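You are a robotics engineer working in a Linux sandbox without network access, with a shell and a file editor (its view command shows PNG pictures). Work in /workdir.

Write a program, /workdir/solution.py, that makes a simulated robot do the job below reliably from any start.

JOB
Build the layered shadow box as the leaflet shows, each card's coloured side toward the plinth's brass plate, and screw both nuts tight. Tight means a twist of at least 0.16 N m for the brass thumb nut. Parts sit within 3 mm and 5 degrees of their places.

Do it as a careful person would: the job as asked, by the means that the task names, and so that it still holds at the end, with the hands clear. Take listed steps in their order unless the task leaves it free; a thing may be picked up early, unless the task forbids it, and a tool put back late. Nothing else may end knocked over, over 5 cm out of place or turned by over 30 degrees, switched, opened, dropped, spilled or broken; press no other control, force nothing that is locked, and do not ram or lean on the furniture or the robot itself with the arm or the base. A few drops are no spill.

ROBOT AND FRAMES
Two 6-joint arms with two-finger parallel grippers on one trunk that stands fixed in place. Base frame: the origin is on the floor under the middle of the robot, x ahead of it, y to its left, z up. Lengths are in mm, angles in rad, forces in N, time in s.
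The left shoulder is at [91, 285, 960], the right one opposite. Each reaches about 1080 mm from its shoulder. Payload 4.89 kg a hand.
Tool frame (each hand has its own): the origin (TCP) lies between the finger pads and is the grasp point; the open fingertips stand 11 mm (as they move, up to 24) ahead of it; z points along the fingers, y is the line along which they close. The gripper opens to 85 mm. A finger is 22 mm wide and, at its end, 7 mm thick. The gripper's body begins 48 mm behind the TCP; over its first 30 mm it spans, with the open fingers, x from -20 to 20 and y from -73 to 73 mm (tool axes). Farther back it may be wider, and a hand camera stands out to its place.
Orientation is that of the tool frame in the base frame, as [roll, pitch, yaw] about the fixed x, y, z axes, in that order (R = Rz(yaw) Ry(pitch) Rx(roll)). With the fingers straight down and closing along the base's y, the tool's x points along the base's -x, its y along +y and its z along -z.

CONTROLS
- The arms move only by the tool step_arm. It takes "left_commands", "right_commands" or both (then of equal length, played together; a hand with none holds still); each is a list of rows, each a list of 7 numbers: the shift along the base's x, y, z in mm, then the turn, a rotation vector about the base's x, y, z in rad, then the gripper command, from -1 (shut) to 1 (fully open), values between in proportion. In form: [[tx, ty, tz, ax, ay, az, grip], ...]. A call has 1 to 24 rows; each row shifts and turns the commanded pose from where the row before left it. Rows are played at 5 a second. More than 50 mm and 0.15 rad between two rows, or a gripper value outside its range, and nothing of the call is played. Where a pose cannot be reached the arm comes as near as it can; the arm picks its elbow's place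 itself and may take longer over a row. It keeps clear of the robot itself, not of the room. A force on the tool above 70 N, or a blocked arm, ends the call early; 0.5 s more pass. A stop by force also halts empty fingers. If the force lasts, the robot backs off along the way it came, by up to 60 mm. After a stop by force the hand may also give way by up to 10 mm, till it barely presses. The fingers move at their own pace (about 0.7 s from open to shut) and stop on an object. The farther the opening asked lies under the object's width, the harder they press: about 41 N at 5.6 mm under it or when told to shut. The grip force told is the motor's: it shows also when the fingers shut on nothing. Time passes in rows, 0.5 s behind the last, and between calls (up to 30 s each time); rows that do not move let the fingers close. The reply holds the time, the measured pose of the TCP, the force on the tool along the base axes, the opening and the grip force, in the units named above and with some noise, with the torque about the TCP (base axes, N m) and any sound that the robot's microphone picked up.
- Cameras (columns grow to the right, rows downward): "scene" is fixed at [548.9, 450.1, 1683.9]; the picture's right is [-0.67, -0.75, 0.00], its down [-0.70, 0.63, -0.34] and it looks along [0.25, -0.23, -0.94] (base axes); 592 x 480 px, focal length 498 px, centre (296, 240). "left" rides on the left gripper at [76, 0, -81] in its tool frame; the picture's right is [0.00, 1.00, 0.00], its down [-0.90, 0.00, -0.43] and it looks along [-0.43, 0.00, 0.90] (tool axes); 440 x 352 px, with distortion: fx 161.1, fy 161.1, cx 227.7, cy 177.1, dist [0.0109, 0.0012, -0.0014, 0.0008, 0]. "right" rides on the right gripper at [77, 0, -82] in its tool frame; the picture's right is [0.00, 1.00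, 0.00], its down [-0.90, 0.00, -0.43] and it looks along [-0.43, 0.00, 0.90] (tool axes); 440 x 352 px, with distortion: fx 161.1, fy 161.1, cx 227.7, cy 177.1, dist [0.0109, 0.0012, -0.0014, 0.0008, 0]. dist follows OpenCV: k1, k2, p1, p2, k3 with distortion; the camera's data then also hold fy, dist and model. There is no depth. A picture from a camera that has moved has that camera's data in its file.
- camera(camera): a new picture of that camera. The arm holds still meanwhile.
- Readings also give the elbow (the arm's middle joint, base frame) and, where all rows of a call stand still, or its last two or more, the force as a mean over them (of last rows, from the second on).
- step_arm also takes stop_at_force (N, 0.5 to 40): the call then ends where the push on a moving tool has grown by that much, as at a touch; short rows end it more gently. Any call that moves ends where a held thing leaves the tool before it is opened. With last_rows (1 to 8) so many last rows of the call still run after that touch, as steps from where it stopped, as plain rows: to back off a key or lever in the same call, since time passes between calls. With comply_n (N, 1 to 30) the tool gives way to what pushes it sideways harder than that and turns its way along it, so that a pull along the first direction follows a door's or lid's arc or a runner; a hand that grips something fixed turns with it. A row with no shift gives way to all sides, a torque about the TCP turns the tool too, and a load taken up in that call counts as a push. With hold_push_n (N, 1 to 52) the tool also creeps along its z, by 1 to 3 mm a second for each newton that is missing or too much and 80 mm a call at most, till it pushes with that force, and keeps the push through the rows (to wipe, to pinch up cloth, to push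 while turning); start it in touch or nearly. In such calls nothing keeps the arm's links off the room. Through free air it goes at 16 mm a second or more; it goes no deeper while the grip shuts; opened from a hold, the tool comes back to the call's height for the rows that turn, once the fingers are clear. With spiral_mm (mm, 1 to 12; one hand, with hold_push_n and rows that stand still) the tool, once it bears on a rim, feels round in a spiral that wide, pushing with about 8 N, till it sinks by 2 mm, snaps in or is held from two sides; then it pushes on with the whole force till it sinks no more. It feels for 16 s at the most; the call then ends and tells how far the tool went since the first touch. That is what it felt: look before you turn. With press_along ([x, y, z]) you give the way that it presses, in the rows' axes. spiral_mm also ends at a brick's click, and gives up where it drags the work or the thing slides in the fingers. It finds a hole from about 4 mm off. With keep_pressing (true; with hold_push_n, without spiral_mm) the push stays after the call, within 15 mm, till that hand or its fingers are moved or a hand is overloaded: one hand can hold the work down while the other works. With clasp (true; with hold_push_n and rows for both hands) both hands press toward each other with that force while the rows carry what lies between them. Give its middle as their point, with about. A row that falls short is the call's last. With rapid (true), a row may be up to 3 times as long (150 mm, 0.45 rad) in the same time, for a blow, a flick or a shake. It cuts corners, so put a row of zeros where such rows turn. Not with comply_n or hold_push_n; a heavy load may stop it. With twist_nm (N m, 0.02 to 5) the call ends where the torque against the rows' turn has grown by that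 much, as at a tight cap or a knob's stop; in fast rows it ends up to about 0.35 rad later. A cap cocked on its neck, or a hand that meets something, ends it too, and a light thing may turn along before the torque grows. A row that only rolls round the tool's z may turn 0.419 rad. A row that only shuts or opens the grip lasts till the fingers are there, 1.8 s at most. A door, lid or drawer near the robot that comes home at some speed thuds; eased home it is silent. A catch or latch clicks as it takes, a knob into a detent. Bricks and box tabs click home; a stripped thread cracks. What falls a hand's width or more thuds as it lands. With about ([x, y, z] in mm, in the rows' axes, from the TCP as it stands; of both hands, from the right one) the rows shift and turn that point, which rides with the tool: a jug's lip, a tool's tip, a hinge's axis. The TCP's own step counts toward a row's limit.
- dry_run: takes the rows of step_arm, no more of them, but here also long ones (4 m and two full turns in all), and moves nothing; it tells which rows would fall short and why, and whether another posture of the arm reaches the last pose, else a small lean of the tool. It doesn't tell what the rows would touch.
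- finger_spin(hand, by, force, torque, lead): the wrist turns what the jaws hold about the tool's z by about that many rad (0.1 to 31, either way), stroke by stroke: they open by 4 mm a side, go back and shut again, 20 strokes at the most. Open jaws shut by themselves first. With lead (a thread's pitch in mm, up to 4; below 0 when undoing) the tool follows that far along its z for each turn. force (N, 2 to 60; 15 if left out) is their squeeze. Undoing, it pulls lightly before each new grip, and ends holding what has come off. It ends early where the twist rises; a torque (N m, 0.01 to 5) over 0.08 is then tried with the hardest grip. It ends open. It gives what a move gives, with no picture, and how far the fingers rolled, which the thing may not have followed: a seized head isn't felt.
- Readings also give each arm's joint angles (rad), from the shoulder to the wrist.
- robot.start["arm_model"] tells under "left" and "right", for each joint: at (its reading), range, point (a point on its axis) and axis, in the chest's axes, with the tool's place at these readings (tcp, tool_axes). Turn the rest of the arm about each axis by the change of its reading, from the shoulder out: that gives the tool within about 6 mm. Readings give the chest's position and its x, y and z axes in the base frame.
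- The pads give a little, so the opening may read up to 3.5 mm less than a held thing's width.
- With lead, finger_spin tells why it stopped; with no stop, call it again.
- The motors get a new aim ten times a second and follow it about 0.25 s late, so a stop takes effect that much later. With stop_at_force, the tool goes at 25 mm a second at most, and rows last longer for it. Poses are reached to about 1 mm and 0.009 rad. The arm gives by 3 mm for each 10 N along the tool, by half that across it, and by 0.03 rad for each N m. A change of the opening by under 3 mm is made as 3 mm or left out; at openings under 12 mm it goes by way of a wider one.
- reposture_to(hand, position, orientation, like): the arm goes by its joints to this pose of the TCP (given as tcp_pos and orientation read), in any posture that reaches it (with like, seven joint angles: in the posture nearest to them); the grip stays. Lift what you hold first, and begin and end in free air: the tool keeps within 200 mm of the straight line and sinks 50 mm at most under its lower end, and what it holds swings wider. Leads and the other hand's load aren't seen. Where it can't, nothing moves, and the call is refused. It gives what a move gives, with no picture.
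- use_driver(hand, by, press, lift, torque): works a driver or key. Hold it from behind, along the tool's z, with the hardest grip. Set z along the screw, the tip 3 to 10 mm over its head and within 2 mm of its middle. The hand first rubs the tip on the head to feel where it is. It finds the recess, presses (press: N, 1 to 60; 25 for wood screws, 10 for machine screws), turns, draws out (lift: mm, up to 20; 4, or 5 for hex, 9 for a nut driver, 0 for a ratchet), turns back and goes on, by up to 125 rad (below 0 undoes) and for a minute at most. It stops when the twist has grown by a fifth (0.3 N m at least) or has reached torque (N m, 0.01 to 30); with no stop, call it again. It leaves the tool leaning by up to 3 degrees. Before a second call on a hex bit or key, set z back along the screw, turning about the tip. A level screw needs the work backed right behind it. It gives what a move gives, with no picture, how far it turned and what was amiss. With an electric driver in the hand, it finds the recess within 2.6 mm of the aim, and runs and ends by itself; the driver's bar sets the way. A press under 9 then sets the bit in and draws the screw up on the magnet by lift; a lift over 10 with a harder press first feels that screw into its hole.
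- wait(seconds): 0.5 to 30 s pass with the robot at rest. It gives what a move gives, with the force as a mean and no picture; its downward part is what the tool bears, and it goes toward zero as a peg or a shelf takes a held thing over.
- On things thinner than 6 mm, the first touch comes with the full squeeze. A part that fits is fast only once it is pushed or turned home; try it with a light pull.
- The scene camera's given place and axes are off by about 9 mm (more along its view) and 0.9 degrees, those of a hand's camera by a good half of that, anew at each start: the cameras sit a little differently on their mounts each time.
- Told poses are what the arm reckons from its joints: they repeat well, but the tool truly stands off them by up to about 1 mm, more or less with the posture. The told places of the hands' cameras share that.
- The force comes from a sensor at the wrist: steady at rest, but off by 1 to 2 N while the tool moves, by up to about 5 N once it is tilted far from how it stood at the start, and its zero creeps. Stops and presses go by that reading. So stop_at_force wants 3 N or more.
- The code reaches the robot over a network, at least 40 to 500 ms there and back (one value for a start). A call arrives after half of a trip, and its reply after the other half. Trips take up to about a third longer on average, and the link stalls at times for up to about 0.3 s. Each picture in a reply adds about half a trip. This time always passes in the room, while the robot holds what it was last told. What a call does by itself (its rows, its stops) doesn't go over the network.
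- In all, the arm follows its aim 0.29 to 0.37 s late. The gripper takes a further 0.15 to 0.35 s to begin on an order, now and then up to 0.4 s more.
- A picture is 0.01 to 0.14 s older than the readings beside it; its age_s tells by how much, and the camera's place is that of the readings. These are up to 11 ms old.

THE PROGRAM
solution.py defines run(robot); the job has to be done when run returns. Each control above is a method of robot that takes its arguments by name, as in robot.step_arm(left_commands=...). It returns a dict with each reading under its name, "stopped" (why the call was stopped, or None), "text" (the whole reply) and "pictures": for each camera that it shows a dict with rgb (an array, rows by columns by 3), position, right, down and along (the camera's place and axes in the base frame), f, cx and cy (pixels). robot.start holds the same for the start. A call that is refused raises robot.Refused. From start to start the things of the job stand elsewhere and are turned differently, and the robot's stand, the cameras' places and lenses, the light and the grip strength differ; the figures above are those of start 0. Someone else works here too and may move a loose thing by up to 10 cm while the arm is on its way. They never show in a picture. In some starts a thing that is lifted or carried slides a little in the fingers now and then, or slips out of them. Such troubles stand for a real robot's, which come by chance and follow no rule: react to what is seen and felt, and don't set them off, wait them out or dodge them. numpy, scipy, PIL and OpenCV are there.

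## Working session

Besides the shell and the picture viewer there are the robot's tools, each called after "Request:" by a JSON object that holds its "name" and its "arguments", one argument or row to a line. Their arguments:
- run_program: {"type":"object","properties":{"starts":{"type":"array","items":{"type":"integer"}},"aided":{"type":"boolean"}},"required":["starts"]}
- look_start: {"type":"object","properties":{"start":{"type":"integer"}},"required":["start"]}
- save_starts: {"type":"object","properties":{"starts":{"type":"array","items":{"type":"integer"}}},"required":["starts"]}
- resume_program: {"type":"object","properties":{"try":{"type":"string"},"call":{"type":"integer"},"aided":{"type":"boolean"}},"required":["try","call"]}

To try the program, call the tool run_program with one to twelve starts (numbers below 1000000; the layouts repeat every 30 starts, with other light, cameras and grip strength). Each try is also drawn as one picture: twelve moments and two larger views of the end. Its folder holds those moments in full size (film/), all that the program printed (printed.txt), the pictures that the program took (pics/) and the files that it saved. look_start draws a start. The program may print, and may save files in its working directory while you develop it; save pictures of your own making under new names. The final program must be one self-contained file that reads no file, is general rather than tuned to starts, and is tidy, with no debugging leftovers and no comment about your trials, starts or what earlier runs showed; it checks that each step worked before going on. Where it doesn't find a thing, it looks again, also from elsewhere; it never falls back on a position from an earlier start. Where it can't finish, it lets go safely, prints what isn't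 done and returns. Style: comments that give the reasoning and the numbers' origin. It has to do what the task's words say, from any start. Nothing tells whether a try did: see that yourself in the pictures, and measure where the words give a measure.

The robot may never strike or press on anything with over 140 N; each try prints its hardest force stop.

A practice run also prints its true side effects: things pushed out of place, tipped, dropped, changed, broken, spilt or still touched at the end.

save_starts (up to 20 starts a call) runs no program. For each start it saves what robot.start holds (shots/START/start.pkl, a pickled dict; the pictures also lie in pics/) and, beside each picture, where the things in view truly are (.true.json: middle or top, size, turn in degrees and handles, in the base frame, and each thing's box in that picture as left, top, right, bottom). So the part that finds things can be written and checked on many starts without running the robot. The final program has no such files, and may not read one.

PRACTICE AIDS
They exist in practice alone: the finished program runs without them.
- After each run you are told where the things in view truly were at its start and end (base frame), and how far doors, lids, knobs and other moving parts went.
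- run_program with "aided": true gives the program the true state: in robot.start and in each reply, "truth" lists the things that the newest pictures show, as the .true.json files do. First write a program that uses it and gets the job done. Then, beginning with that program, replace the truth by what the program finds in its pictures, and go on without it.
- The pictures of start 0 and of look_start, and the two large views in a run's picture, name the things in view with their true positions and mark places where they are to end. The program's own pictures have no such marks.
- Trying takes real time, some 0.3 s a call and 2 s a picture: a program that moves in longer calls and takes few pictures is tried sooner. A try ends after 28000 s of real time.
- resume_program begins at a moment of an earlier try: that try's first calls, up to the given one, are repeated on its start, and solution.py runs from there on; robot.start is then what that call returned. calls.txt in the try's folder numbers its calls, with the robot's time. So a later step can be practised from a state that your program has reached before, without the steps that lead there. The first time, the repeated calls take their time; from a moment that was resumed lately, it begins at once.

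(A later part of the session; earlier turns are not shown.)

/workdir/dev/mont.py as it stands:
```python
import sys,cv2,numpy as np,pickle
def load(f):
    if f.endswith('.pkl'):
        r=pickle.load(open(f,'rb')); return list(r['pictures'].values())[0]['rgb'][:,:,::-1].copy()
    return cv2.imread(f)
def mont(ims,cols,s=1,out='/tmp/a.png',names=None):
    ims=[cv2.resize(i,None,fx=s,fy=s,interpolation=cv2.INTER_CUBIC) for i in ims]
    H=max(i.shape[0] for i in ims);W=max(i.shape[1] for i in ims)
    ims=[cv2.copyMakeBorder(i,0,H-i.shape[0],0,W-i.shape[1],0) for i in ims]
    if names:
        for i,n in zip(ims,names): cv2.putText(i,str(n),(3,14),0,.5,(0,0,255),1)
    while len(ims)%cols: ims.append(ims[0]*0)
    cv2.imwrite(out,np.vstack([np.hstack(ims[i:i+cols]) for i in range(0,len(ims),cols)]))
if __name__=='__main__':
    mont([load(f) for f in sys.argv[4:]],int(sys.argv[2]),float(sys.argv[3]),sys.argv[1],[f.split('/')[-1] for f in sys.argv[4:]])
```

```bash
cd /workdir; python3 - <<'E'
import json,glob,pickle,numpy as np
for s in range(30):
    T={}
    for f in glob.glob(f'shots/{s}/pics/*.true.json'):
        for t in json.load(open(f))['things']: T[(t['name'],tuple(t['centre']))]=t
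    st=pickle.load(open(f'shots/{s}/start.pkl','rb'))
    p=[t for t in T.values() if 'plinth' in t['name']][0]
    print(s,len(T),'pl',[int(v) for v in p['centre'][:2]],int(p['yaw']),'nuts',[([int(v) for v in t['centre']],t['tilt']) for t in T.values() if 'nut' in t['name']],'L',np.round(st['left_tcp_pos']).astype(int),'cam',np.round(st['pictures']['scene']['position']).astype(int),st['chest position'][2])
E
```

```text
0 13 pl [855, 255] -90 nuts [([635, 559, 747], 0), ([822, 420, 756], 0)] L [ 470  376 1045] cam [ 549  450 1684] 960.0
1 14 pl [855, 255] -90 nuts [([828, 525, 752], 90), ([825, 381, 756], 0)] L [ 516  416 1043] cam [ 447  299 1656] 959.9
2 13 pl [855, 255] -90 nuts [([960, 498, 756], 0), ([643, 509, 756], 0)] L [ 439  348 1056] cam [ 465  217 1750] 960.0
3 13 pl [855, 255] -90 nuts [([600, 323, 749], 27), ([655, 560, 747], 0)] L [ 433  355 1033] cam [ 609 -302 1468] 960.1
4 13 pl [855, 255] -90 nuts [([818, 557, 747], 0), ([601, 510, 749], 22)] L [ 485  375 1083] cam [ 583  242 1732] 960.0
5 14 pl [855, 255] -90 nuts [([747, 552, 747], 0), ([615, 138, 756], 0)] L [ 540  343 1048] cam [ 514 -431 1326] 960.2
6 13 pl [855, 255] -90 nuts [([1017, 530, 747], 0), ([902, 475, 756], 0)] L [ 394  399 1024] cam [ 426  415 1745] 959.7
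7 13 pl [855, 255] -90 nuts [([647, 523, 747], 0), ([894, 442, 756], 0)] L [ 470  372 1071] cam [ 577 -323 1532] 960.0
8 14 pl [855, 305] -90 nuts [([753, 538, 756], 0), ([601, 396, 750], 43)] L [ 506  463 1037] cam [ 565 -214 1502] 960.0
9 13 pl [905, 305] -90 nuts [([948, 514, 756], 0), ([727, 516, 756], 0)] L [ 524  484 1065] cam [ 572   76 1709] 960.0
10 13 pl [855, 255] -90 nuts [([749, 448, 756], 0), ([618, 381, 756], 0)] L [ 455  327 1034] cam [ 556 -307 1500] 960.2
11 13 pl [855, 255] -90 nuts [([602, 285, 749], 23), ([750, 437, 756], 0)] L [ 486  397 1065] cam [ 530 -273 1538] 960.1
12 14 pl [855, 255] -90 nuts [([646, 381, 756], 0), ([748, 401, 756], 0)] L [476 439 995] cam [ 517 -213 1586] 960.0
13 13 pl [838, 320] 86 nuts [([624, 534, 756], 0), ([687, 549, 756], 0)] L [ 454  497 1007] cam [ 557 -307 1516] 960.0
14 13 pl [855, 255] -90 nuts [([616, 455, 756], 0), ([755, 433, 756], 0)] L [ 409  384 1065] cam [ 442  193 1701] 960.0
15 13 pl [855, 255] -90 nuts [([793, 558, 747], 0), ([601, 79, 749], 21)] L [ 478  422 1048] cam [ 564 -224 1585] 960.0
16 13 pl [855, 305] -90 nuts [([751, 485, 756], 0), ([623, 458, 756], 0)] L [ 438  476 1036] cam [ 580  230 1748] 960.0
17 14 pl [853, 259] -90 nuts [([947, 553, 747], 0), ([613, 318, 756], 0)] L [ 498  347 1075] cam [ 576 -280 1606] 960.0
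18 13 pl [870, 242] -176 nuts [([626, 524, 752], 90), ([678, 480, 756], 0)] L [ 472  403 1034] cam [ 536 -330 1492] 960.0
19 13 pl [855, 355] -90 nuts [([682, 505, 756], 0), ([602, 549, 751], 49)] L [ 465  552 1017] cam [ 557   18 1692] 960.0
20 13 pl [855, 255] -90 nuts [([958, 548, 747], 0), ([639, 505, 756], 0)] L [ 449  336 1096] cam [ 525 -186 1603] 960.1
21 13 pl [855, 255] -90 nuts [([957, 411, 756], 0), ([690, 378, 756], 0)] L [ 455  409 1084] cam [ 601 -278 1505] 959.9
22 14 pl [855, 255] -90 nuts [([852, 547, 747], 0), ([900, 431, 756], 0)] L [ 454  328 1006] cam [ 577  -42 1690] 960.0
23 13 pl [855, 255] -90 nuts [([679, 545, 747], 0), ([825, 467, 756], 0)] L [ 475  411 1067] cam [ 605 -225 1565] 959.9
24 13 pl [855, 255] -90 nuts [([601, 449, 749], 22), ([790, 552, 747], 0)] L [ 431  442 1011] cam [ 228 -655 1473] 959.9
25 13 pl [855, 255] -90 nuts [([620, 451, 756], 0), ([893, 404, 756], 0)] L [ 446  339 1076] cam [ 531  280 1731] 959.9
26 13 pl [855, 255] -90 nuts [([642, 393, 756], 0), ([752, 443, 756], 0)] L [ 452  331 1069] cam [ 410  356 2045] 959.9
27 14 pl [905, 305] -90 nuts [([707, 458, 756], 0), ([652, 556, 751], 51)] L [ 604  474 1011] cam [ 456 -398 1879] 960.1
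28 13 pl [855, 255] -90 nuts [([623, 500, 756], 0), ([953, 309, 756], 0)] L [ 454  329 1056] cam [ 527   57 1716] 959.9
29 13 pl [855, 255] -90 nuts [([850, 546, 747], 0), ([663, 372, 756], 0)] L [ 524  406 1080] cam [ 570 -282 1545] 960.0
```

```bash
cd /workdir; python3 - <<'E'
import sys; sys.path.insert(0,'dev')
from mont import *
ims=[cv2.imread(f'shots/{s}/pics/'+[f for f in __import__('os').listdir(f'shots/{s}/pics') if f.endswith('scene.png')][0]) for s in (1,3,9,13,18,21)]
mont(ims,3,0.8,'/tmp/a.png',[1,3,9,13,18,21])
E
```

```text
(no output)
```

View /tmp/a.png

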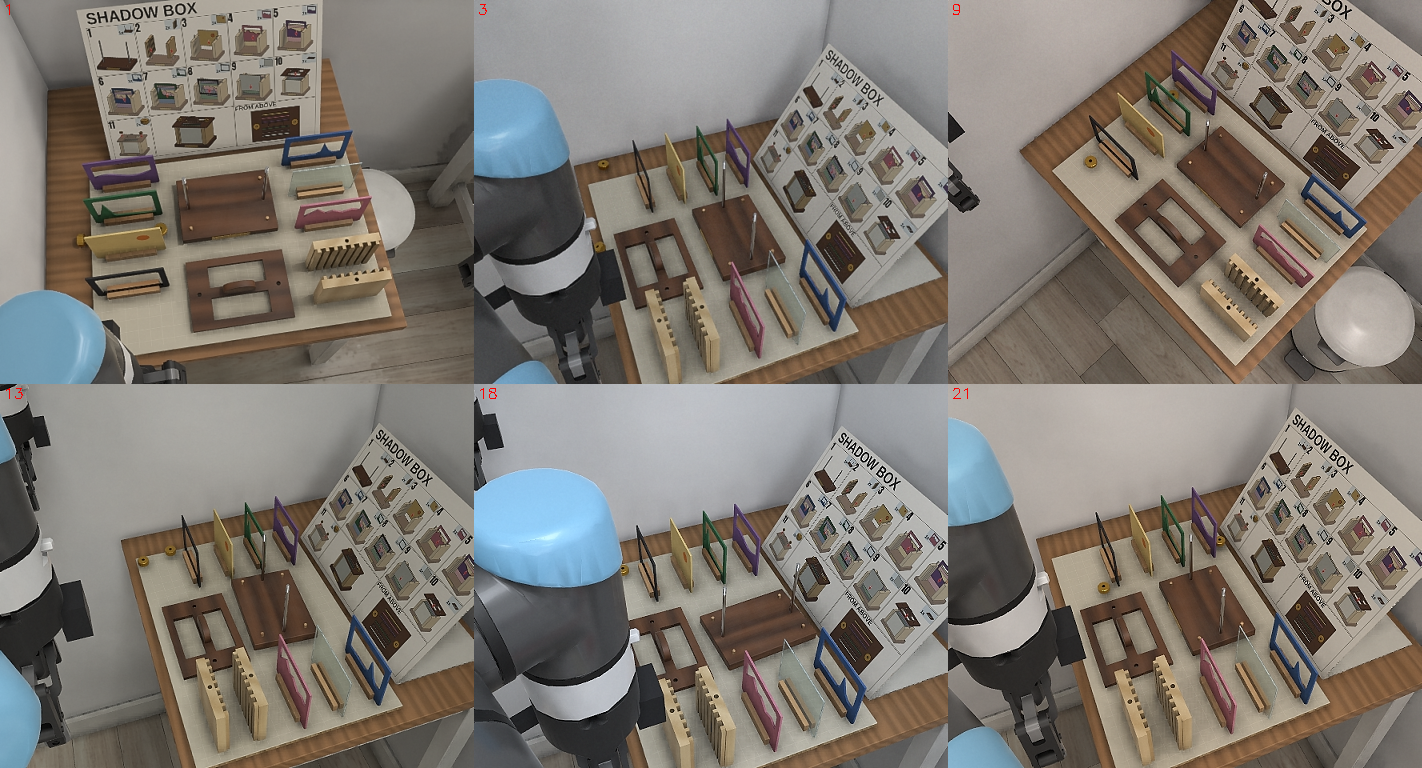

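```bash
cd /workdir; grep -n -i -E "STOP|down" runs/006_start0/printed.txt | cut -c1-200 | head -40; grep -n -E "STOP" runs/007_start0/printed.txt runs/009_start18/printed.txt | cut -c1-250; ls runs/006_start0 runs/009_start18; cat runs/008_start0/printed.txt | cut -c1-420 | tail -22
```

```text
4:down t 26.3 p [854.8 188.1 975.8] e [-0.2  0.1 -0.2] [0.21 0.11 0.21] F [-0.3  0.4 -1.2] T [-0.05, 0.06, 0.0] op 20.0 40.5 q [0.122, 0.874, 0.0, 0.733, 1.606, 1.574, 0.126]
5:STOP stopped in row 3 (left hand): the force on the tool changed by as much as was asked; the commanded pose now lies on the row's line, as far along as the tool got
6:down t 27.7 p [854.7 188.1 975.3] e [0. 0. 0.] [0. 0. 0.] F [0.  0.4 0.9] T [-0.03, 0.06, 0.01] op 20.0 41.0 q [0.122, 0.874, 0.0, 0.737, 1.609, 1.576, 0.126]
7:STOP stopped in row 6 (left hand): the force on the tool changed by as much as was asked; the commanded pose now lies on the row's line, as far along as the tool got
8:down t 29.7 p [854.7 188.1 975.3] e [0. 0. 0.] [0. 0. 0.] F [-0.4  0.7  0.9] T [-0.01, 0.01, 0.0] op 20.0 40.8 q [0.122, 0.874, 0.0, 0.737, 1.609, 1.576, 0.127]
14:down t 57.4 p [855.1 321.6 976.1] e [ 0.1 -0.4  0.1] [-0.21 -0.11  0.02] F [ 0.   0.2 -0.8] T [0.0, -0.01, 0.01] op 20.0 40.7 q [-0.045, 0.784, 0.0, 0.899, 1.682, 1.567, -0.047]
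15:STOP stopped in row 3 (left hand): the force on the tool changed by as much as was asked; the commanded pose now lies on the row's line, as far along as the tool got
16:down t 58.8 p [855.  321.5 975.1] e [0. 0. 0.] [0. 0. 0.] F [0.1 0.1 0.6] T [0.0, -0.01, 0.01] op 20.0 40.7 q [-0.045, 0.782, 0.0, 0.902, 1.688, 1.567, -0.047]
17:STOP stopped in row 6 (left hand): the force on the tool changed by as much as was asked; the commanded pose now lies on the row's line, as far along as the tool got
18:down t 60.8 p [855.  321.4 975. ] e [0. 0. 0.] [0. 0. 0.] F [0.6 0.  0.4] T [0.03, -0.04, 0.0] op 20.0 40.5 q [-0.045, 0.782, 0.0, 0.902, 1.688, 1.569, -0.047]
25:down t 97.5 p [896.8 238.8 963.3] e [-0.2   0.01  0.12] [ 0.07 -0.2  -0.04] F [-0.2  0.   0. ] T [0.03, -0.03, 0.0] op 2.8 35.9 q [0.129, 1.056, 0.0, 0.438, 1.463, 1.833, -1.438]
26:down t 101.4 p [897.2 238.8 897. ] e [ 0.2   0.01 -0.18] [ 0.07 -0.2  -0.04] F [-0.7  0.1  0.2] T [-0.01, -0.09, -0.02] op 2.8 35.9 q [0.129, 1.058, 0.0, 0.602, 1.628, 1.833, -1.438]
33:down t 136.9 p [882.9 260.8 963.1] e [-0.1  -0.41 -0.08] [ 0.1   0.03 -0.14] F [-0.2  0.6 -0.1] T [-0.09, -0.02, -0.01] op 2.8 35.8 q [-0.045, 0.878, 0.0, 0.778, 1.644, 1.311, 1.522]
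34:down t 140.8 p [883.  261.  897.2] e [ 0.   -0.21  0.02] [ 0.1  -0.09 -0.1 ] F [ 0.5  0.2 -0.2] T [-0.03, 0.07, -0.03] op 2.8 35.8 q [-0.045, 0.911, 0.0, 0.887, 1.785, 1.311, 1.524]
38:STOP stopped in row 2 (left hand): the held thing left the tool; the commanded pose is now the measured one
42:down t 182.2 p [869.3 238.8 963.8] e [0.3  0.01 0.62] [0.3  0.2  0.24] F [-0.4 -0.1 -0.2] T [0.03, -0.04, 0.0] op 0.0 32.9 q [0.134, 0.942, 0.0, 0.649, 1.552, 1.834, -1.426]
43:down t 186.2 p [869.3 238.9 898.1] e [0.3  0.11 0.92] [0.3  0.2  0.24] F [-0.3  0.   0.4] T [0.0, -0.03, 0.0] op 0.0 32.7 q [0.134, 0.965, 0.0, 0.775, 1.698, 1.834, -1.426]
50:down t 224.4 p [854.5 292.7 962.6] e [-0.5   0.7  -0.18] [-0.54 -0.02 -0.29] F [ 1.2  0.3 -0.5] T [-0.08, 0.14, -0.1] op 0.0 33.2 q [-0.164, 0.785, 0.0, 0.99, 1.677, 1.047, 1.375]
51:down t 228.3 p [854.6 292.8 897.1] e [-0.4   0.8   0.32] [-0.42 -0.03 -0.28] F [ 0.6  0.3 -0.8] T [-0.11, 0.07, -0.06] op 0.0 33.3 q [-0.164, 0.833, 0.0, 1.075, 1.812, 1.047, 1.375]
58:down t 269.2 p [840.4 238.4 963.6] e [-0.6  -0.39  0.42] [ 0.41  0.09 -0.31] F [-0.4  0.1  0.1] T [-0.02, -0.05, 0.01] op 2.8 35.7 q [0.14, 0.845, 0.0, 0.833, 1.637, 1.836, -1.429]
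59:down t 273.1 p [840.5 238.6 897.8] e [-0.5  -0.19  0.62] [ 0.41  0.09 -0.31] F [-0.2 -0.7  0.1] T [0.09, -0.02, 0.0] op 2.8 35.8 q [0.14, 0.88, 0.0, 0.937, 1.778, 1.836, -1.429]
66:down t 309.3 p [827.2 239.3 963. ] e [ 0.2   0.51 -0.18] [ 0.01  0.48 -0.15] F [-0.8  0.2 -0.1] T [-0.03, -0.1, -0.02] op 2.8 36.1 q [0.14, 0.806, 0.0, 0.899, 1.662, 1.829, -1.429]
67:down t 313.4 p [826.9 238.9 897.6] e [-0.1   0.11  0.42] [ 0.01  0.48 -0.15] F [-0.6 -0.6 -0.1] T [0.08, -0.07, -0.01] op 2.8 35.5 q [0.14, 0.845, 0.0, 1.0, 1.801, 1.829, -1.429]
74:down t 354.4 p [813.7 260.7 962.7] e [ 0.7  -0.51 -0.48] [-0.13  0.48  0.09] F [ 0.6  0.1 -0.4] T [-0.04, 0.09, -0.03] op 2.8 35.8 q [-0.051, 0.684, 0.0, 1.121, 1.784, 1.307, 1.52]
75:down t 358.2 p [813.5 260.7 897.4] e [ 0.5  -0.51  0.22] [-0.13  0.48  0.09] F [ 0.3  0.1 -0.2] T [0.0, 0.08, -0.04] op 2.8 35.6 q [-0.051, 0.733, 0.0, 1.21, 1.922, 1.307, 1.52]
79:STOP stopped in row 15 (left hand): the force on the tool passed its limit at 70 N (the readings are from after the stop); the commanded pose is now the measured one
80:down t 390.0 p [854.9 254.4 914.3] e [0. 0. 0.] [0. 0. 0.] F [-0.5 -0.2 -1.1] T [0.03, -0.04, -0.02] op 12.0 40.8 q [0.04, 0.845, 0.0, 0.948, 1.796, 1.574, -1.534]
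runs/006_start0:
blacka.pkl
blackb.pkl
bluea.pkl
blueb.pkl
calls.txt
film
film.png
greena.pkl
greenb.pkl
panea.pkl
paneb.pkl
pics
pinka.pkl
pinkb.pkl
printed.txt
purplea.pkl
purpleb.pkl
roofa.pkl
roofb.pkl
solution.py
w659a.pkl
w659b.pkl
w719a.pkl
w719b.pkl
yellowa.pkl
yellowb.pkl

runs/009_start18:
a0.pkl
a1.pkl
a2.pkl
a3.pkl
a4.pkl
a5.pkl
calls.txt
film
film.png
pics
printed.txt
solution.py
dn t 438.8 p [854.9 325.1 910.5] e [-0.1  0.1 -0.5] [ 0.32 -0.12 -0.26] F [ 0.5 -0.1 -0.6] T [0.05, 0.15, -0.02] op 23.7 41.1 q [-0.047, 0.817, 0.0, 1.009, 1.826, 1.576, -0.052]
dn t 440.3 p [854.9 325.1 910.5] e [-0.1  0.1  0.5] [ 0.38 -0.12 -0.32] F [0.9 0.  2.3] T [0.05, 0.15, -0.02] op 23.7 40.7 q [-0.047, 0.817, 0.0, 1.009, 1.826, 1.576, -0.052]
dn t 441.8 p [854.9 325.1 910.5] e [-0.1  0.1  1.5] [ 0.38 -0.12 -0.32] F [ 0.4 -0.7  4. ] T [0.14, 0.16, -0.01] op 23.7 40.4 q [-0.047, 0.817, 0.0, 1.009, 1.827, 1.578, -0.052]
   truth [([635.0, 559.0, 747.0], 175.0, 0), ([855.0, 325.0, 891.0], 11.0, 0)]
spin t 459.7 p [855.3 324.7 910. ] e [0. 0. 0.] [0. 0. 0.] F [-0.1 -0.2  0.2] T [0.02, 0.01, 0.0] op 35.2 0.0 q [-0.047, 0.819, 0.0, 1.007, 1.826, 1.576, -0.955]
[None, 't: 459.7', 'stops so far: 1, the hardest at 70 N', 'fingers rolled: 3.002', 'strokes: 3', 'stopped', 'text', 't', 'stops so far', 'fingers rolled', 'strokes', 'truth', 'pictures']
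   truth [([635.0, 559.0, 747.0], 175.0, 0), ([855.0, 325.0, 891.0], -160.0, 0)]
spin t 490.6 p [854.9 324.5 909.4] e [0. 0. 0.] [0. 0. 0.] F [ 0.2  0.  -0.3] T [-0.01, 0.03, 0.0] op 35.2 0.0 q [-0.047, 0.813, 0.0, 1.021, 1.843, 1.576, -0.955]
[None, 't: 490.6', 'stops so far: 1, the hardest at 70 N', 'fingers rolled: 6.283', 'strokes: 4', 'stopped', 'text', 't', 'stops so far', 'fingers rolled', 'strokes', 'truth', 'pictures']
   truth [([635.0, 559.0, 747.0], 175.0, 0), ([855.0, 325.0, 890.0], -159.0, 0)]
spin t 555.8 p [855.5 326.5 906.6] e [0. 0. 0.] [0. 0. 0.] F [ 0.7 -0.1 -0.4] T [0.0, 0.11, 0.0] op 35.2 0.0 q [-0.054, 0.812, 0.0, 1.033, 1.859, 1.562, -2.71]
[None, 't: 555.8', 'stops so far: 1, the hardest at 70 N', 'fingers rolled: 17.453', 'strokes: 7', 'stopped', 'text', 't', 'stops so far', 'fingers rolled', 'strokes', 'truth', 'pictures']
   truth [([635.0, 559.0, 747.0], 175.0, 0), ([855.0, 325.0, 887.0], -78.0, 0)]
spin t 614.5 p [854.7 325.4 905.2] e [0. 0. 0.] [0. 0. 0.] F [ 0.3 -0.1 -0.3] T [0.02, 0.04, 0.0] op 35.2 0.0 q [-0.054, 0.808, 0.0, 1.044, 1.869, 1.555, -0.518]
['the twist at the wrist rose to the torque asked for', 't: 614.5', 'stops so far: 1, the hardest at 70 N', 'fingers rolled: 11.135', 'strokes: 6', 'stopped: the twist at the wrist rose to the torque asked for', 'stopped', 'text', 't', 'stops so far', 'fingers rolled', 'strokes', 'truth', 'pictures']
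   truth [([635.0, 559.0, 747.0], 175.0, 0), ([855.0, 326.0, 885.0], -12.0, 0)]
spin t 627.8 p [854.8 325.3 905.3] e [0. 0. 0.] [0. 0. 0.] F [ 0.4 -0.1  0. ] T [0.0, 0.06, 0.0] op 35.2 0.1 q [-0.054, 0.808, 0.0, 1.044, 1.869, 1.557, -0.572]
['the twist at the wrist rose to the torque asked for', 't: 627.8', 'stops so far: 1, the hardest at 70 N', 'fingers rolled: 0.0', 'strokes: 2', 'stopped: the twist at the wrist rose to the torque asked for', 'stopped', 'text', 't', 'stops so far', 'fingers rolled', 'strokes', 'truth', 'pictures']
   truth [([635.0, 559.0, 747.0], 175.0, 0), ([855.0, 326.0, 885.0], -15.0, 0)]
spin t 641.4 p [854.9 325.2 905.5] e [0. 0. 0.] [0. 0. 0.] F [ 0.7 -0.1 -0.2] T [0.01, 0.11, 0.0] op 35.2 0.1 q [-0.054, 0.808, 0.0, 1.042, 1.869, 1.557, -0.63]
['the twist at the wrist rose to the torque asked for', 't: 641.4', 'stops so far: 1, the hardest at 70 N', 'fingers rolled: 0.0', 'strokes: 2', 'stopped: the twist at the wrist rose to the torque asked for', 'stopped', 'text', 't', 'stops so far', 'fingers rolled', 'strokes', 'truth', 'pictures']
   truth [([635.0, 559.0, 747.0], 175.0, 0), ([855.0, 326.0, 885.0], -18.0, 0)]
```

```bash
cd /workdir; python3 dev/mont.py /tmp/a.png 3 1 runs/006_start0/w659a.pkl runs/006_start0/w719b.pkl runs/006_start0/pinka.pkl runs/006_start0/greenb.pkl runs/006_start0/roofb.pkl runs/008_start0/a5.pkl; ls runs/006_start0/film
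```

```text
00_0s.png
01_34s.png
02_65s.png
03_88s.png
04_117s.png
05_155s.png
06_201s.png
07_259s.png
08_314s.png
09_352s.png
10_382s.png
11_394s.png
```

View /tmp/a.png

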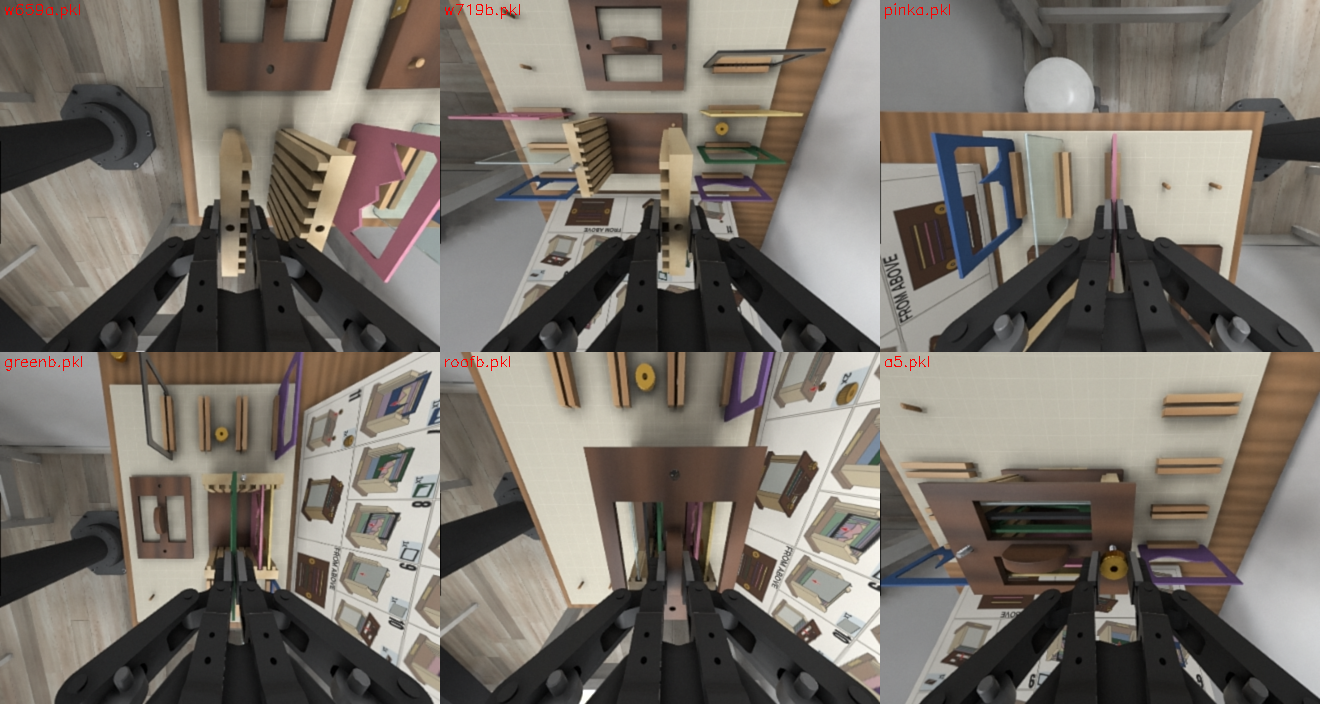

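```bash
mkdir -p /workdir/src; cd /workdir; cat > src/a_base.py <<'E'
"""Build the layered shadow box and screw its two thumb nuts tight.

The left arm does the work, because the right one cannot reach the plinth. The right hand
serves as a second camera that sees a carried card from the front.

Lengths are in mm and angles in degrees. A pose is a 4x4 matrix in the base frame.
"""
import itertools

import cv2
import numpy as np
from scipy.sparse.csgraph import dijkstra
from scipy.spatial.transform import Rotation


class Trouble(Exception):
    """A step did not go as planned and may be tried again."""


class Slipped(Trouble):
    """The carried part has left the fingers."""


class GiveUp(Exception):
    """The job cannot be finished."""


# ------------------------------------------------------------------------------- geometry

X, Y, Z = np.eye(3)
DOWN = np.diag([-1.0, 1.0, -1.0, 1.0])     # fingers straight down, camera toward the robot
norm = np.linalg.norm
inv = np.linalg.inv


def shift(x, y=None, z=None):
    """Pure translation, from three numbers or one vector."""
    pose = np.eye(4)
    pose[:3, 3] = x if y is None else (x, y, z)
    return pose


def turn(axis, angle=1.0):
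    """Pure rotation by the rotation vector axis * angle."""
    pose = np.eye(4)
    pose[:3, :3] = Rotation.from_rotvec(np.asarray(axis) * angle, degrees=True).as_matrix()
    return pose


def turned(pose, axis, angle):
    """The pose turned about its own origin, with the axis given in the base frame."""
    return shift(pose[:3, 3]) @ turn(axis, angle) @ shift(-pose[:3, 3]) @ pose


def unit(v):
    return v / np.maximum(norm(v, axis=-1, keepdims=True), 1e-9)


def carry(pose, points):
    """Points given in the pose's frame, in the base frame."""
    return np.asarray(points, float) @ pose[:3, :3].T + pose[:3, 3]


def frame(origin, z, x_hint):
    """The pose with this z axis whose x axis is nearest to x_hint."""
    pose = shift(origin)
    pose[:3, 2] = unit(np.asarray(z, float))
    pose[:3, 1] = unit(np.cross(pose[:3, 2], x_hint))
    pose[:3, 0] = np.cross(pose[:3, 1], pose[:3, 2])
    return pose


def between(a, b):
    """Translation and rotation vector, in base axes, that lead from pose a to pose b."""
    spin = Rotation.from_matrix(b[:3, :3] @ a[:3, :3].T).as_rotvec(degrees=True)
    return b[:3, 3] - a[:3, 3], spin


def sweep(a, b, step=12.0):
    """Poses along the straight way from a to b; a degree moves the wrist by about 3 mm."""
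    way, spin = between(a, b)
    share = np.linspace(0, 1, int((norm(way) + 3 * norm(spin)) / step) + 2)[:, None]
    poses = np.tile(a, (len(share), 1, 1))
    poses[:, :3, 3] += share * way
    poses[:, :3, :3] = Rotation.from_rotvec(share * spin, degrees=True).as_matrix() @ a[:3, :3]
    return poses


def tilt_of(pose):
    return np.degrees(np.arccos(np.clip(pose[2, 2], -1, 1)))


def yaw_of(pose):
    return np.degrees(np.arctan2(pose[1, 0], pose[0, 0]))


class Boxes:
    """Oriented boxes: frames (..., k, 4, 4) at their middles and half sizes (k, 3)."""

    def __init__(self, frames, half):
        self.frames, self.half = frames, half

    @staticmethod
    def of(*extents):
        """From (x0, x1, y0, y1, z0, z1) tuples."""
        ends = np.array(extents, float).reshape(-1, 3, 2)
        return Boxes(np.array([shift(m) for m in ends.mean(2)]), np.ptp(ends, axis=2) / 2)

    @staticmethod
    def join(sets):
        return Boxes(np.concatenate([s.frames for s in sets], axis=-3),
                     np.concatenate([s.half for s in sets]))

    def at(self, poses):
        return Boxes(poses[..., None, :, :] @ self.frames, self.half)

    def gap(self, others, cap=30.0):
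        """Clearance to the fixed boxes `others`, for each of this set's poses, at most cap."""
        frames = self.frames.reshape(-1, len(self.half), 4, 4)
        local = np.einsum("mij,nkj->nkmi", inv(others.frames)[:, :3], frames[..., 3])
        rough = norm(np.maximum(abs(local) - others.half, 0), axis=-1)
        n, k, m = np.nonzero(rough - norm(self.half, axis=1)[:, None] < cap)
        # Separating-axis test on the pairs that are near: 3 + 3 face normals, 9 edge pairs.
        rel = inv(others.frames)[m] @ frames[n, k]
        r, t, a, b = rel[:, :3, :3], rel[:, :3, 3], others.half[m], self.half[k]
        q = abs(r)
        i, j = [1, 2, 0], [2, 0, 1]
        edges = (abs(t[:, j, None] * r[:, i] - t[:, i, None] * r[:, j])
                 - a[:, i, None] * q[:, j] - a[:, j, None] * q[:, i]
                 - b[:, None, i] * q[:, :, j] - b[:, None, j] * q[:, :, i])
        edges = np.where(q < 0.999, edges / np.sqrt(np.maximum(1 - q * q, 1e-6)), -np.inf)
        apart = np.hstack([abs(t) - a - np.einsum("pij,pj->pi", q, b),
                           abs(np.einsum("pij,pi->pj", r, t)) - b - np.einsum("pij,pi->pj", q, a),
                           edges.reshape(-1, 9)]).max(1)
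        least = np.full(len(frames), cap)
        np.minimum.at(least, n, apart)
        return least

    def hide(self, eye, points):
        """Which of the points lie behind one of the boxes as seen from the eye."""
        back = inv(self.frames)
        start = back[:, :3, :3] @ eye + back[:, :3, 3]
        ray = np.einsum("kij,pj->pki", back[:, :3, :3], points - eye)
        ray[abs(ray) < 1e-9] = 1e-9
        near, far = (-self.half - start) / ray, (self.half - start) / ray
        enter, leave = np.minimum(near, far).max(2), np.maximum(near, far).min(2)
        return ((enter < leave) & (enter > 0) & (enter < 1)).any(1)


# ------------------------------------------------------------------------------- the parts
# Sizes were measured in calibrated pictures. Each part's origin is the middle of its foot.

PLINTH_TOP = 20.0           # the brass plate is on the plinth's -y face
ROD_X, ROD_TOP = 70.0, 141.0
WALL_X, WALL_HEIGHT = 67.0, 101.0       # a wall's middle; its grooves face its own +x
CARD_HEIGHT = 100.0         # a card's coloured side is its -y face
GROOVE_PITCH = 14.0
ROOF_THICKNESS, CREST_TOP = 8.0, 38.0
NUT_HEIGHT, NUT_HEAD = 15.0, 10.0       # NUT_HEAD: height of the knurled head's middle
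BOARD_THICKNESS = 9.0

# The leaflet's order, from the back of the box to the front.
LAYERS = ("yellow card", "pink card", "purple card", "blue card", "green card", "black card",
          "clear pane")

SOLIDS = {
    "plinth": Boxes.of((-88, 88, -62, 62, 0, PLINTH_TOP),
                       (-73, -67, -3, 3, PLINTH_TOP, ROD_TOP), (67, 73, -3, 3, PLINTH_TOP, ROD_TOP)),
    "wall": Boxes.of((-10, 10, -56, 56, 0, WALL_HEIGHT)),
    "card": Boxes.of((-62, 62, -1.5, 1.5, 0, CARD_HEIGHT)),
    "roof": Boxes.of((-88, 88, -62, 62, 0, ROOF_THICKNESS), (-26, 26, -6, 6, 8, CREST_TOP)),
    "nut": Boxes.of((-12, 12, -12, 12, 0, NUT_HEIGHT)),
    "holder": Boxes.of((-44, 44, -10, 10, 0, 14)),
    "pin": Boxes.of((-6, 0, -3, 3, 0, 25)),
    # The board's origin is the middle of its top, with x pointing away from the robot.
    "board": Boxes.of((-180, 180, -255, 255, -BOARD_THICKNESS, 0)),
    # The table's origin is on its left edge, where the room's wall begins.
    "table": Boxes.of((-200, 400, -610, 0, -40, 0), (-900, 600, 0, 100, -700, 1200)),
    # The leaflet's origin is the middle of its lower edge; z runs up its leaning face.
    "leaflet": Boxes.of((0, 10, -210, 210, 0, 305)),
}
GRIP_WIDTH = {"wall": 20.0, "card": 3.0, "roof": 12.0, "nut": 24.0}


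class Thing:
    def __init__(self, name, kind, pose):
        self.name, self.kind, self.pose = name, kind, pose

    @property
    def boxes(self):
        return SOLIDS[self.kind].at(self.pose)

    @property
    def place(self):
        return self.pose[:3, 3]


# ------------------------------------------------------------------------------- the arms


def fingertip(opening):
    """How far the fingertips stand ahead of the TCP: they swing on links 57 mm long."""
    return 24.2 - 57 + np.sqrt(57 ** 2 - (opening / 2 - 5) ** 2)


def gripper_boxes(opening):
    """Pads, fingers, knuckles, palm, camera and flange in the tool's frame."""
    tip, inner = fingertip(opening), opening / 2
    knuckle = 63 + opening / 8.5
    sides = [(-x, x, s * inner, s * (inner + y), tip - back, tip - front)
             for x, y, back, front in ((11, 7.5, 38, 0), (14, 32, 62, 30)) for s in (-1, 1)]
    return Boxes.of(*sides, (-20, 20, -knuckle, knuckle, -95, tip - 62),
                    (-38, 38, -44, 44, -150, -62), (38, 108, -24, 24, -120, -70),
                    (-42, 42, -42, 42, -285, -150))


class Posture:
    """Closed-form inverse kinematics of one arm for an array of tool poses.

    The lengths are read off robot.start["arm_model"]: the base axis stands at (60, +-420),
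    the shoulder at z 960, the links are 425 and 392 long, the wrist's centre lies 242 behind
    the TCP and 134 inward of the arm's plane, and the wrist's two offsets are 100 and 127.
    """

    def __init__(self, side, poses):
        self.shoulder = np.array([60.0, 420.0 * side, 960.0])
        z = poses[:, :3, 2]
        self.centre = poses[:, :3, 3] - 242 * z
        out = self.centre - self.shoulder
        heading = (np.arctan2(out[:, 1], out[:, 0])
                   + side * np.arcsin(134 / np.maximum(norm(out[:, :2], axis=1), 135)))
        self.normal = np.stack([-np.sin(heading), np.cos(heading), 0 * heading], 1)
        self.link = unit(np.cross(z, self.normal))
        self.wrist = self.centre - 100 * self.link + 127 * side * self.normal
        self.stretch = norm(self.wrist - self.shoulder, axis=1)
        self.roll = np.degrees(np.arccos(np.clip(-(poses[:, :3, 0] * self.link).sum(1), -1, 1)))
        self.skew = np.degrees(np.arcsin(np.clip(abs((z * self.normal).sum(1)), 0, 1)))
        self.side = side

    def spare(self, room_wall):
        """The least reserve, in mm or degrees, to any of the arm's limits."""
        return np.min([812 - self.stretch,              # 817 is a straight elbow
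                       self.stretch - 200,
                       168 - self.roll,                 # the last joint turns +-175
                       65 - self.skew,                  # at 90 the wrist is singular
                       room_wall - 88 - self.wrist[:, 1]], axis=0)  # its housing is 75 thick

    def boxes(self):
        """The wrist's housings and the forearm."""
        along = unit(self.wrist - self.shoulder)
        bend = np.arccos(np.clip((self.stretch ** 2 + 392 ** 2 - 425 ** 2)
                                 / (2 * 392 * self.stretch), -1, 1))[:, None]
        forearm = np.cos(bend) * along - np.sin(bend) * np.cross(along, self.normal)
        frames = np.tile(np.eye(4), (len(along), 3, 1, 1))
        for k, (middle, x) in enumerate(((self.centre - 50 * self.link, self.link),
                                         (self.wrist - 64 * self.side * self.normal, self.link),
                                         (self.wrist - 196 * forearm, forearm))):
            frames[:, k, :3] = np.stack([x, self.normal, np.cross(x, self.normal), middle], 2)
        return Boxes(frames, np.array([[90.0, 45, 45], [45, 110, 45], [230, 45, 45]]))


class Arm:
    """One arm: its readings, what it carries, and moves that keep clear of the known things."""

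    def __init__(self, world, hand):
        self.world, self.hand = world, hand
        self.side = 1 if hand == "left" else -1
        self.asked = 85.0           # the opening asked for
        self.load = None            # the carried Thing
        self.hold = None            # its pose in the tool's frame

    # -- state

    def reading(self, name):
        return self.world.readings[f"{self.hand}_{name}"]

    @property
    def pose(self):
        pose = shift(self.reading("tcp_pos"))
        pose[:3, :3] = Rotation.from_euler("xyz", self.reading("orientation")).as_matrix()
        return pose

    @property
    def opening(self):
        return self.reading("opening")

    def boxes(self, poses=None, opening=None):
        poses = self.pose[None] if poses is None else poses
        opening = self.opening if opening is None else opening
        return Boxes.join([gripper_boxes(opening).at(poses), Posture(self.side, poses).boxes()])

    def spare(self, poses):
        return Posture(self.side, poses).spare(self.world.room_wall)

    # -- planning

    def route(self, goal, margin=10.0):
        """Poses to pass on the way to the goal, or None: the shortest way through a small
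        graph of poses above both ends, whose edges are checked only when a way uses them."""
        start = self.pose
        fixed = self.world.obstacles(self, self.load)

        def free(poses):
            moving = [self.boxes(poses, max(self.opening, self.asked))]
            if self.load:
                moving.append(SOLIDS[self.load.kind].at(poses @ self.hold))
            return np.stack([Boxes.join(moving).gap(fixed), self.spare(poses)], 1)

        nodes = [start, goal]
        for end in (start, goal):
            home = unit((Posture(self.side, end[None]).shoulder - end[:3, 3]) * (1, 1, 0))
            nodes += [shift(up * Z + back * home) @ end
                      for up in (0, 25, 60, 100, 150) for back in (0, 20, 50, 120) if up + back]
            nodes += [shift(-back * end[:3, 2]) @ end for back in (30, 80)]
        for x, y, z in itertools.product((560, 700), (150, 320), (1020, 1100)):
            place = shift(x, y if self.side > 0 else y - 400, z)
            nodes += [place @ turn(Z, yaw) @ DOWN for yaw in (-120, -50, 50, 120)]
        nodes = np.array(nodes)
        room = free(nodes)
        # An end that is already close to something must not rule out every way.
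        need = np.minimum((margin, 0.0), room[:2].min(0) - (1.0, 2.0))
        nodes = nodes[(room >= need).all(1)]
        cosine = (np.einsum("aij,bij->ab", nodes[:, :3, :3], nodes[:, :3, :3]) - 1) / 2
        cost = (40 + norm(nodes[:, None, :3, 3] - nodes[None, :, :3, 3], axis=2)
                + 4 * np.degrees(np.arccos(np.clip(cosine, -1, 1))))
        checked = set()
        while True:
            length, before = dijkstra(cost, indices=0, return_predecessors=True)
            if np.isinf(length[1]):
                return None
            way = [1]
            while way[0]:
                way.insert(0, before[way[0]])
            for a, b in zip(way, way[1:]):
                if (a, b) not in checked:
                    if (free(sweep(nodes[a], nodes[b])) < need).any():
                        cost[a, b] = cost[b, a] = np.inf
                        break
                    checked.add((a, b))
            else:
                return list(nodes[way[1:]])

    # -- moving

    def rows(self, way=np.zeros(3), spin=np.zeros(3), step=36.0):
        """Equal rows for a straight move, of at most step mm and 7.5 degrees (0.13 rad)."""
        count = int(np.ceil(max(norm(way) / step, norm(spin) / 7.5, 1e-6)))
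        row = [*(np.asarray(way) / count), *np.radians(spin / count), self.asked / 42.5 - 1]
        return [[float(v) for v in row]] * count

    def take(self, reply):
        """Note a reply's readings, and whether the load is still between the fingers."""
        self.world.readings = reply
        if self.load:
            if self.opening < GRIP_WIDTH[self.load.kind] / 3 or "left the tool" in str(reply["stopped"]):
                name, self.load = self.load.name, None
                raise Slipped(f"the {name} slipped out of the fingers")
            self.load.pose = self.pose @ self.hold
        return reply["stopped"]

    def play(self, rows, **options):
        """Play rows; returns why they were stopped, if they were."""
        for first in range(0, len(rows), 24):
            commands = {f"{self.hand}_commands": rows[first:first + 24]}
            stopped = self.take(self.world.robot.step_arm(**commands, **options))
            if stopped:
                return stopped
        return None

    def follow(self, poses, step=36.0):
        """Go through the poses, pausing at each so that the lagging arm cuts no corner."""
        rows = []
        for a, b in zip([self.pose] + poses, poses):
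            rows += self.rows(*between(a, b), step) + self.rows()
        stopped = self.play(rows)
        if stopped:
            raise Trouble(f"the {self.hand} arm was {stopped}")

    def travel(self, goal, opening=None):
        if opening is not None:
            self.asked = opening
        way = self.route(goal) or self.route(goal, margin=4.0)
        if way is None:
            raise Trouble(f"no free way for the {self.hand} arm")
        self.follow(way)

    def settle(self, goal, point=np.zeros(3)):
        """Go straight to the goal and take out what is left of the error at this tool point."""
        self.follow([goal], step=15.0)
        for _ in range(3):
            error = carry(goal, point) - carry(self.pose, point)
            spin = between(self.pose, goal)[1]
            if norm(spin) > 0.45:
                self.follow([goal])
            elif norm(error) > 0.35:
                self.follow([shift(error) @ self.pose])
            else:
                break

    def feel(self, way, force, speed=25.0):
        """Move straight until the push grows by force; returns whether it touched."""
        return bool(self.play(self.rows(way, step=speed / 5) + self.rows(), stop_at_force=force))

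    def grip(self, opening):
        self.asked = opening
        self.play(self.rows())

    def release(self, opening):
        self.load = None
        self.grip(opening)
E
python3 -c "
exec(open('/workdir/src/a_base.py').read())
import pickle
s=pickle.load(open('/workdir/shots/0/start.pkl','rb'))
class W: readings=s; room_wall=605
for h in ('left','right'):
    a=Arm(W,h); P=Posture(a.side,a.pose[None]); b=P.boxes(); print(P.wrist,P.roll,np.degrees(s[h+'_joint angles'][-1]), P.wrist-392*b.frames[0,2,:3,0], s[h+'_elbow'])
"
```

```text
[[ 344.61268381  477.58845676 1286.61308438]] [12.79676184] -12.776958831417359 [[ -28.39745527  395.78780985 1374.96297805]] [-27.8, 392.8, 1375.1]
[[ 528.34449756 -173.98832095 1273.94797751]] [26.91988008] 26.871720591635608 [[ 188.7434168  -350.32620361 1358.98165965]] [187.0, -348.2, 1358.8]
```

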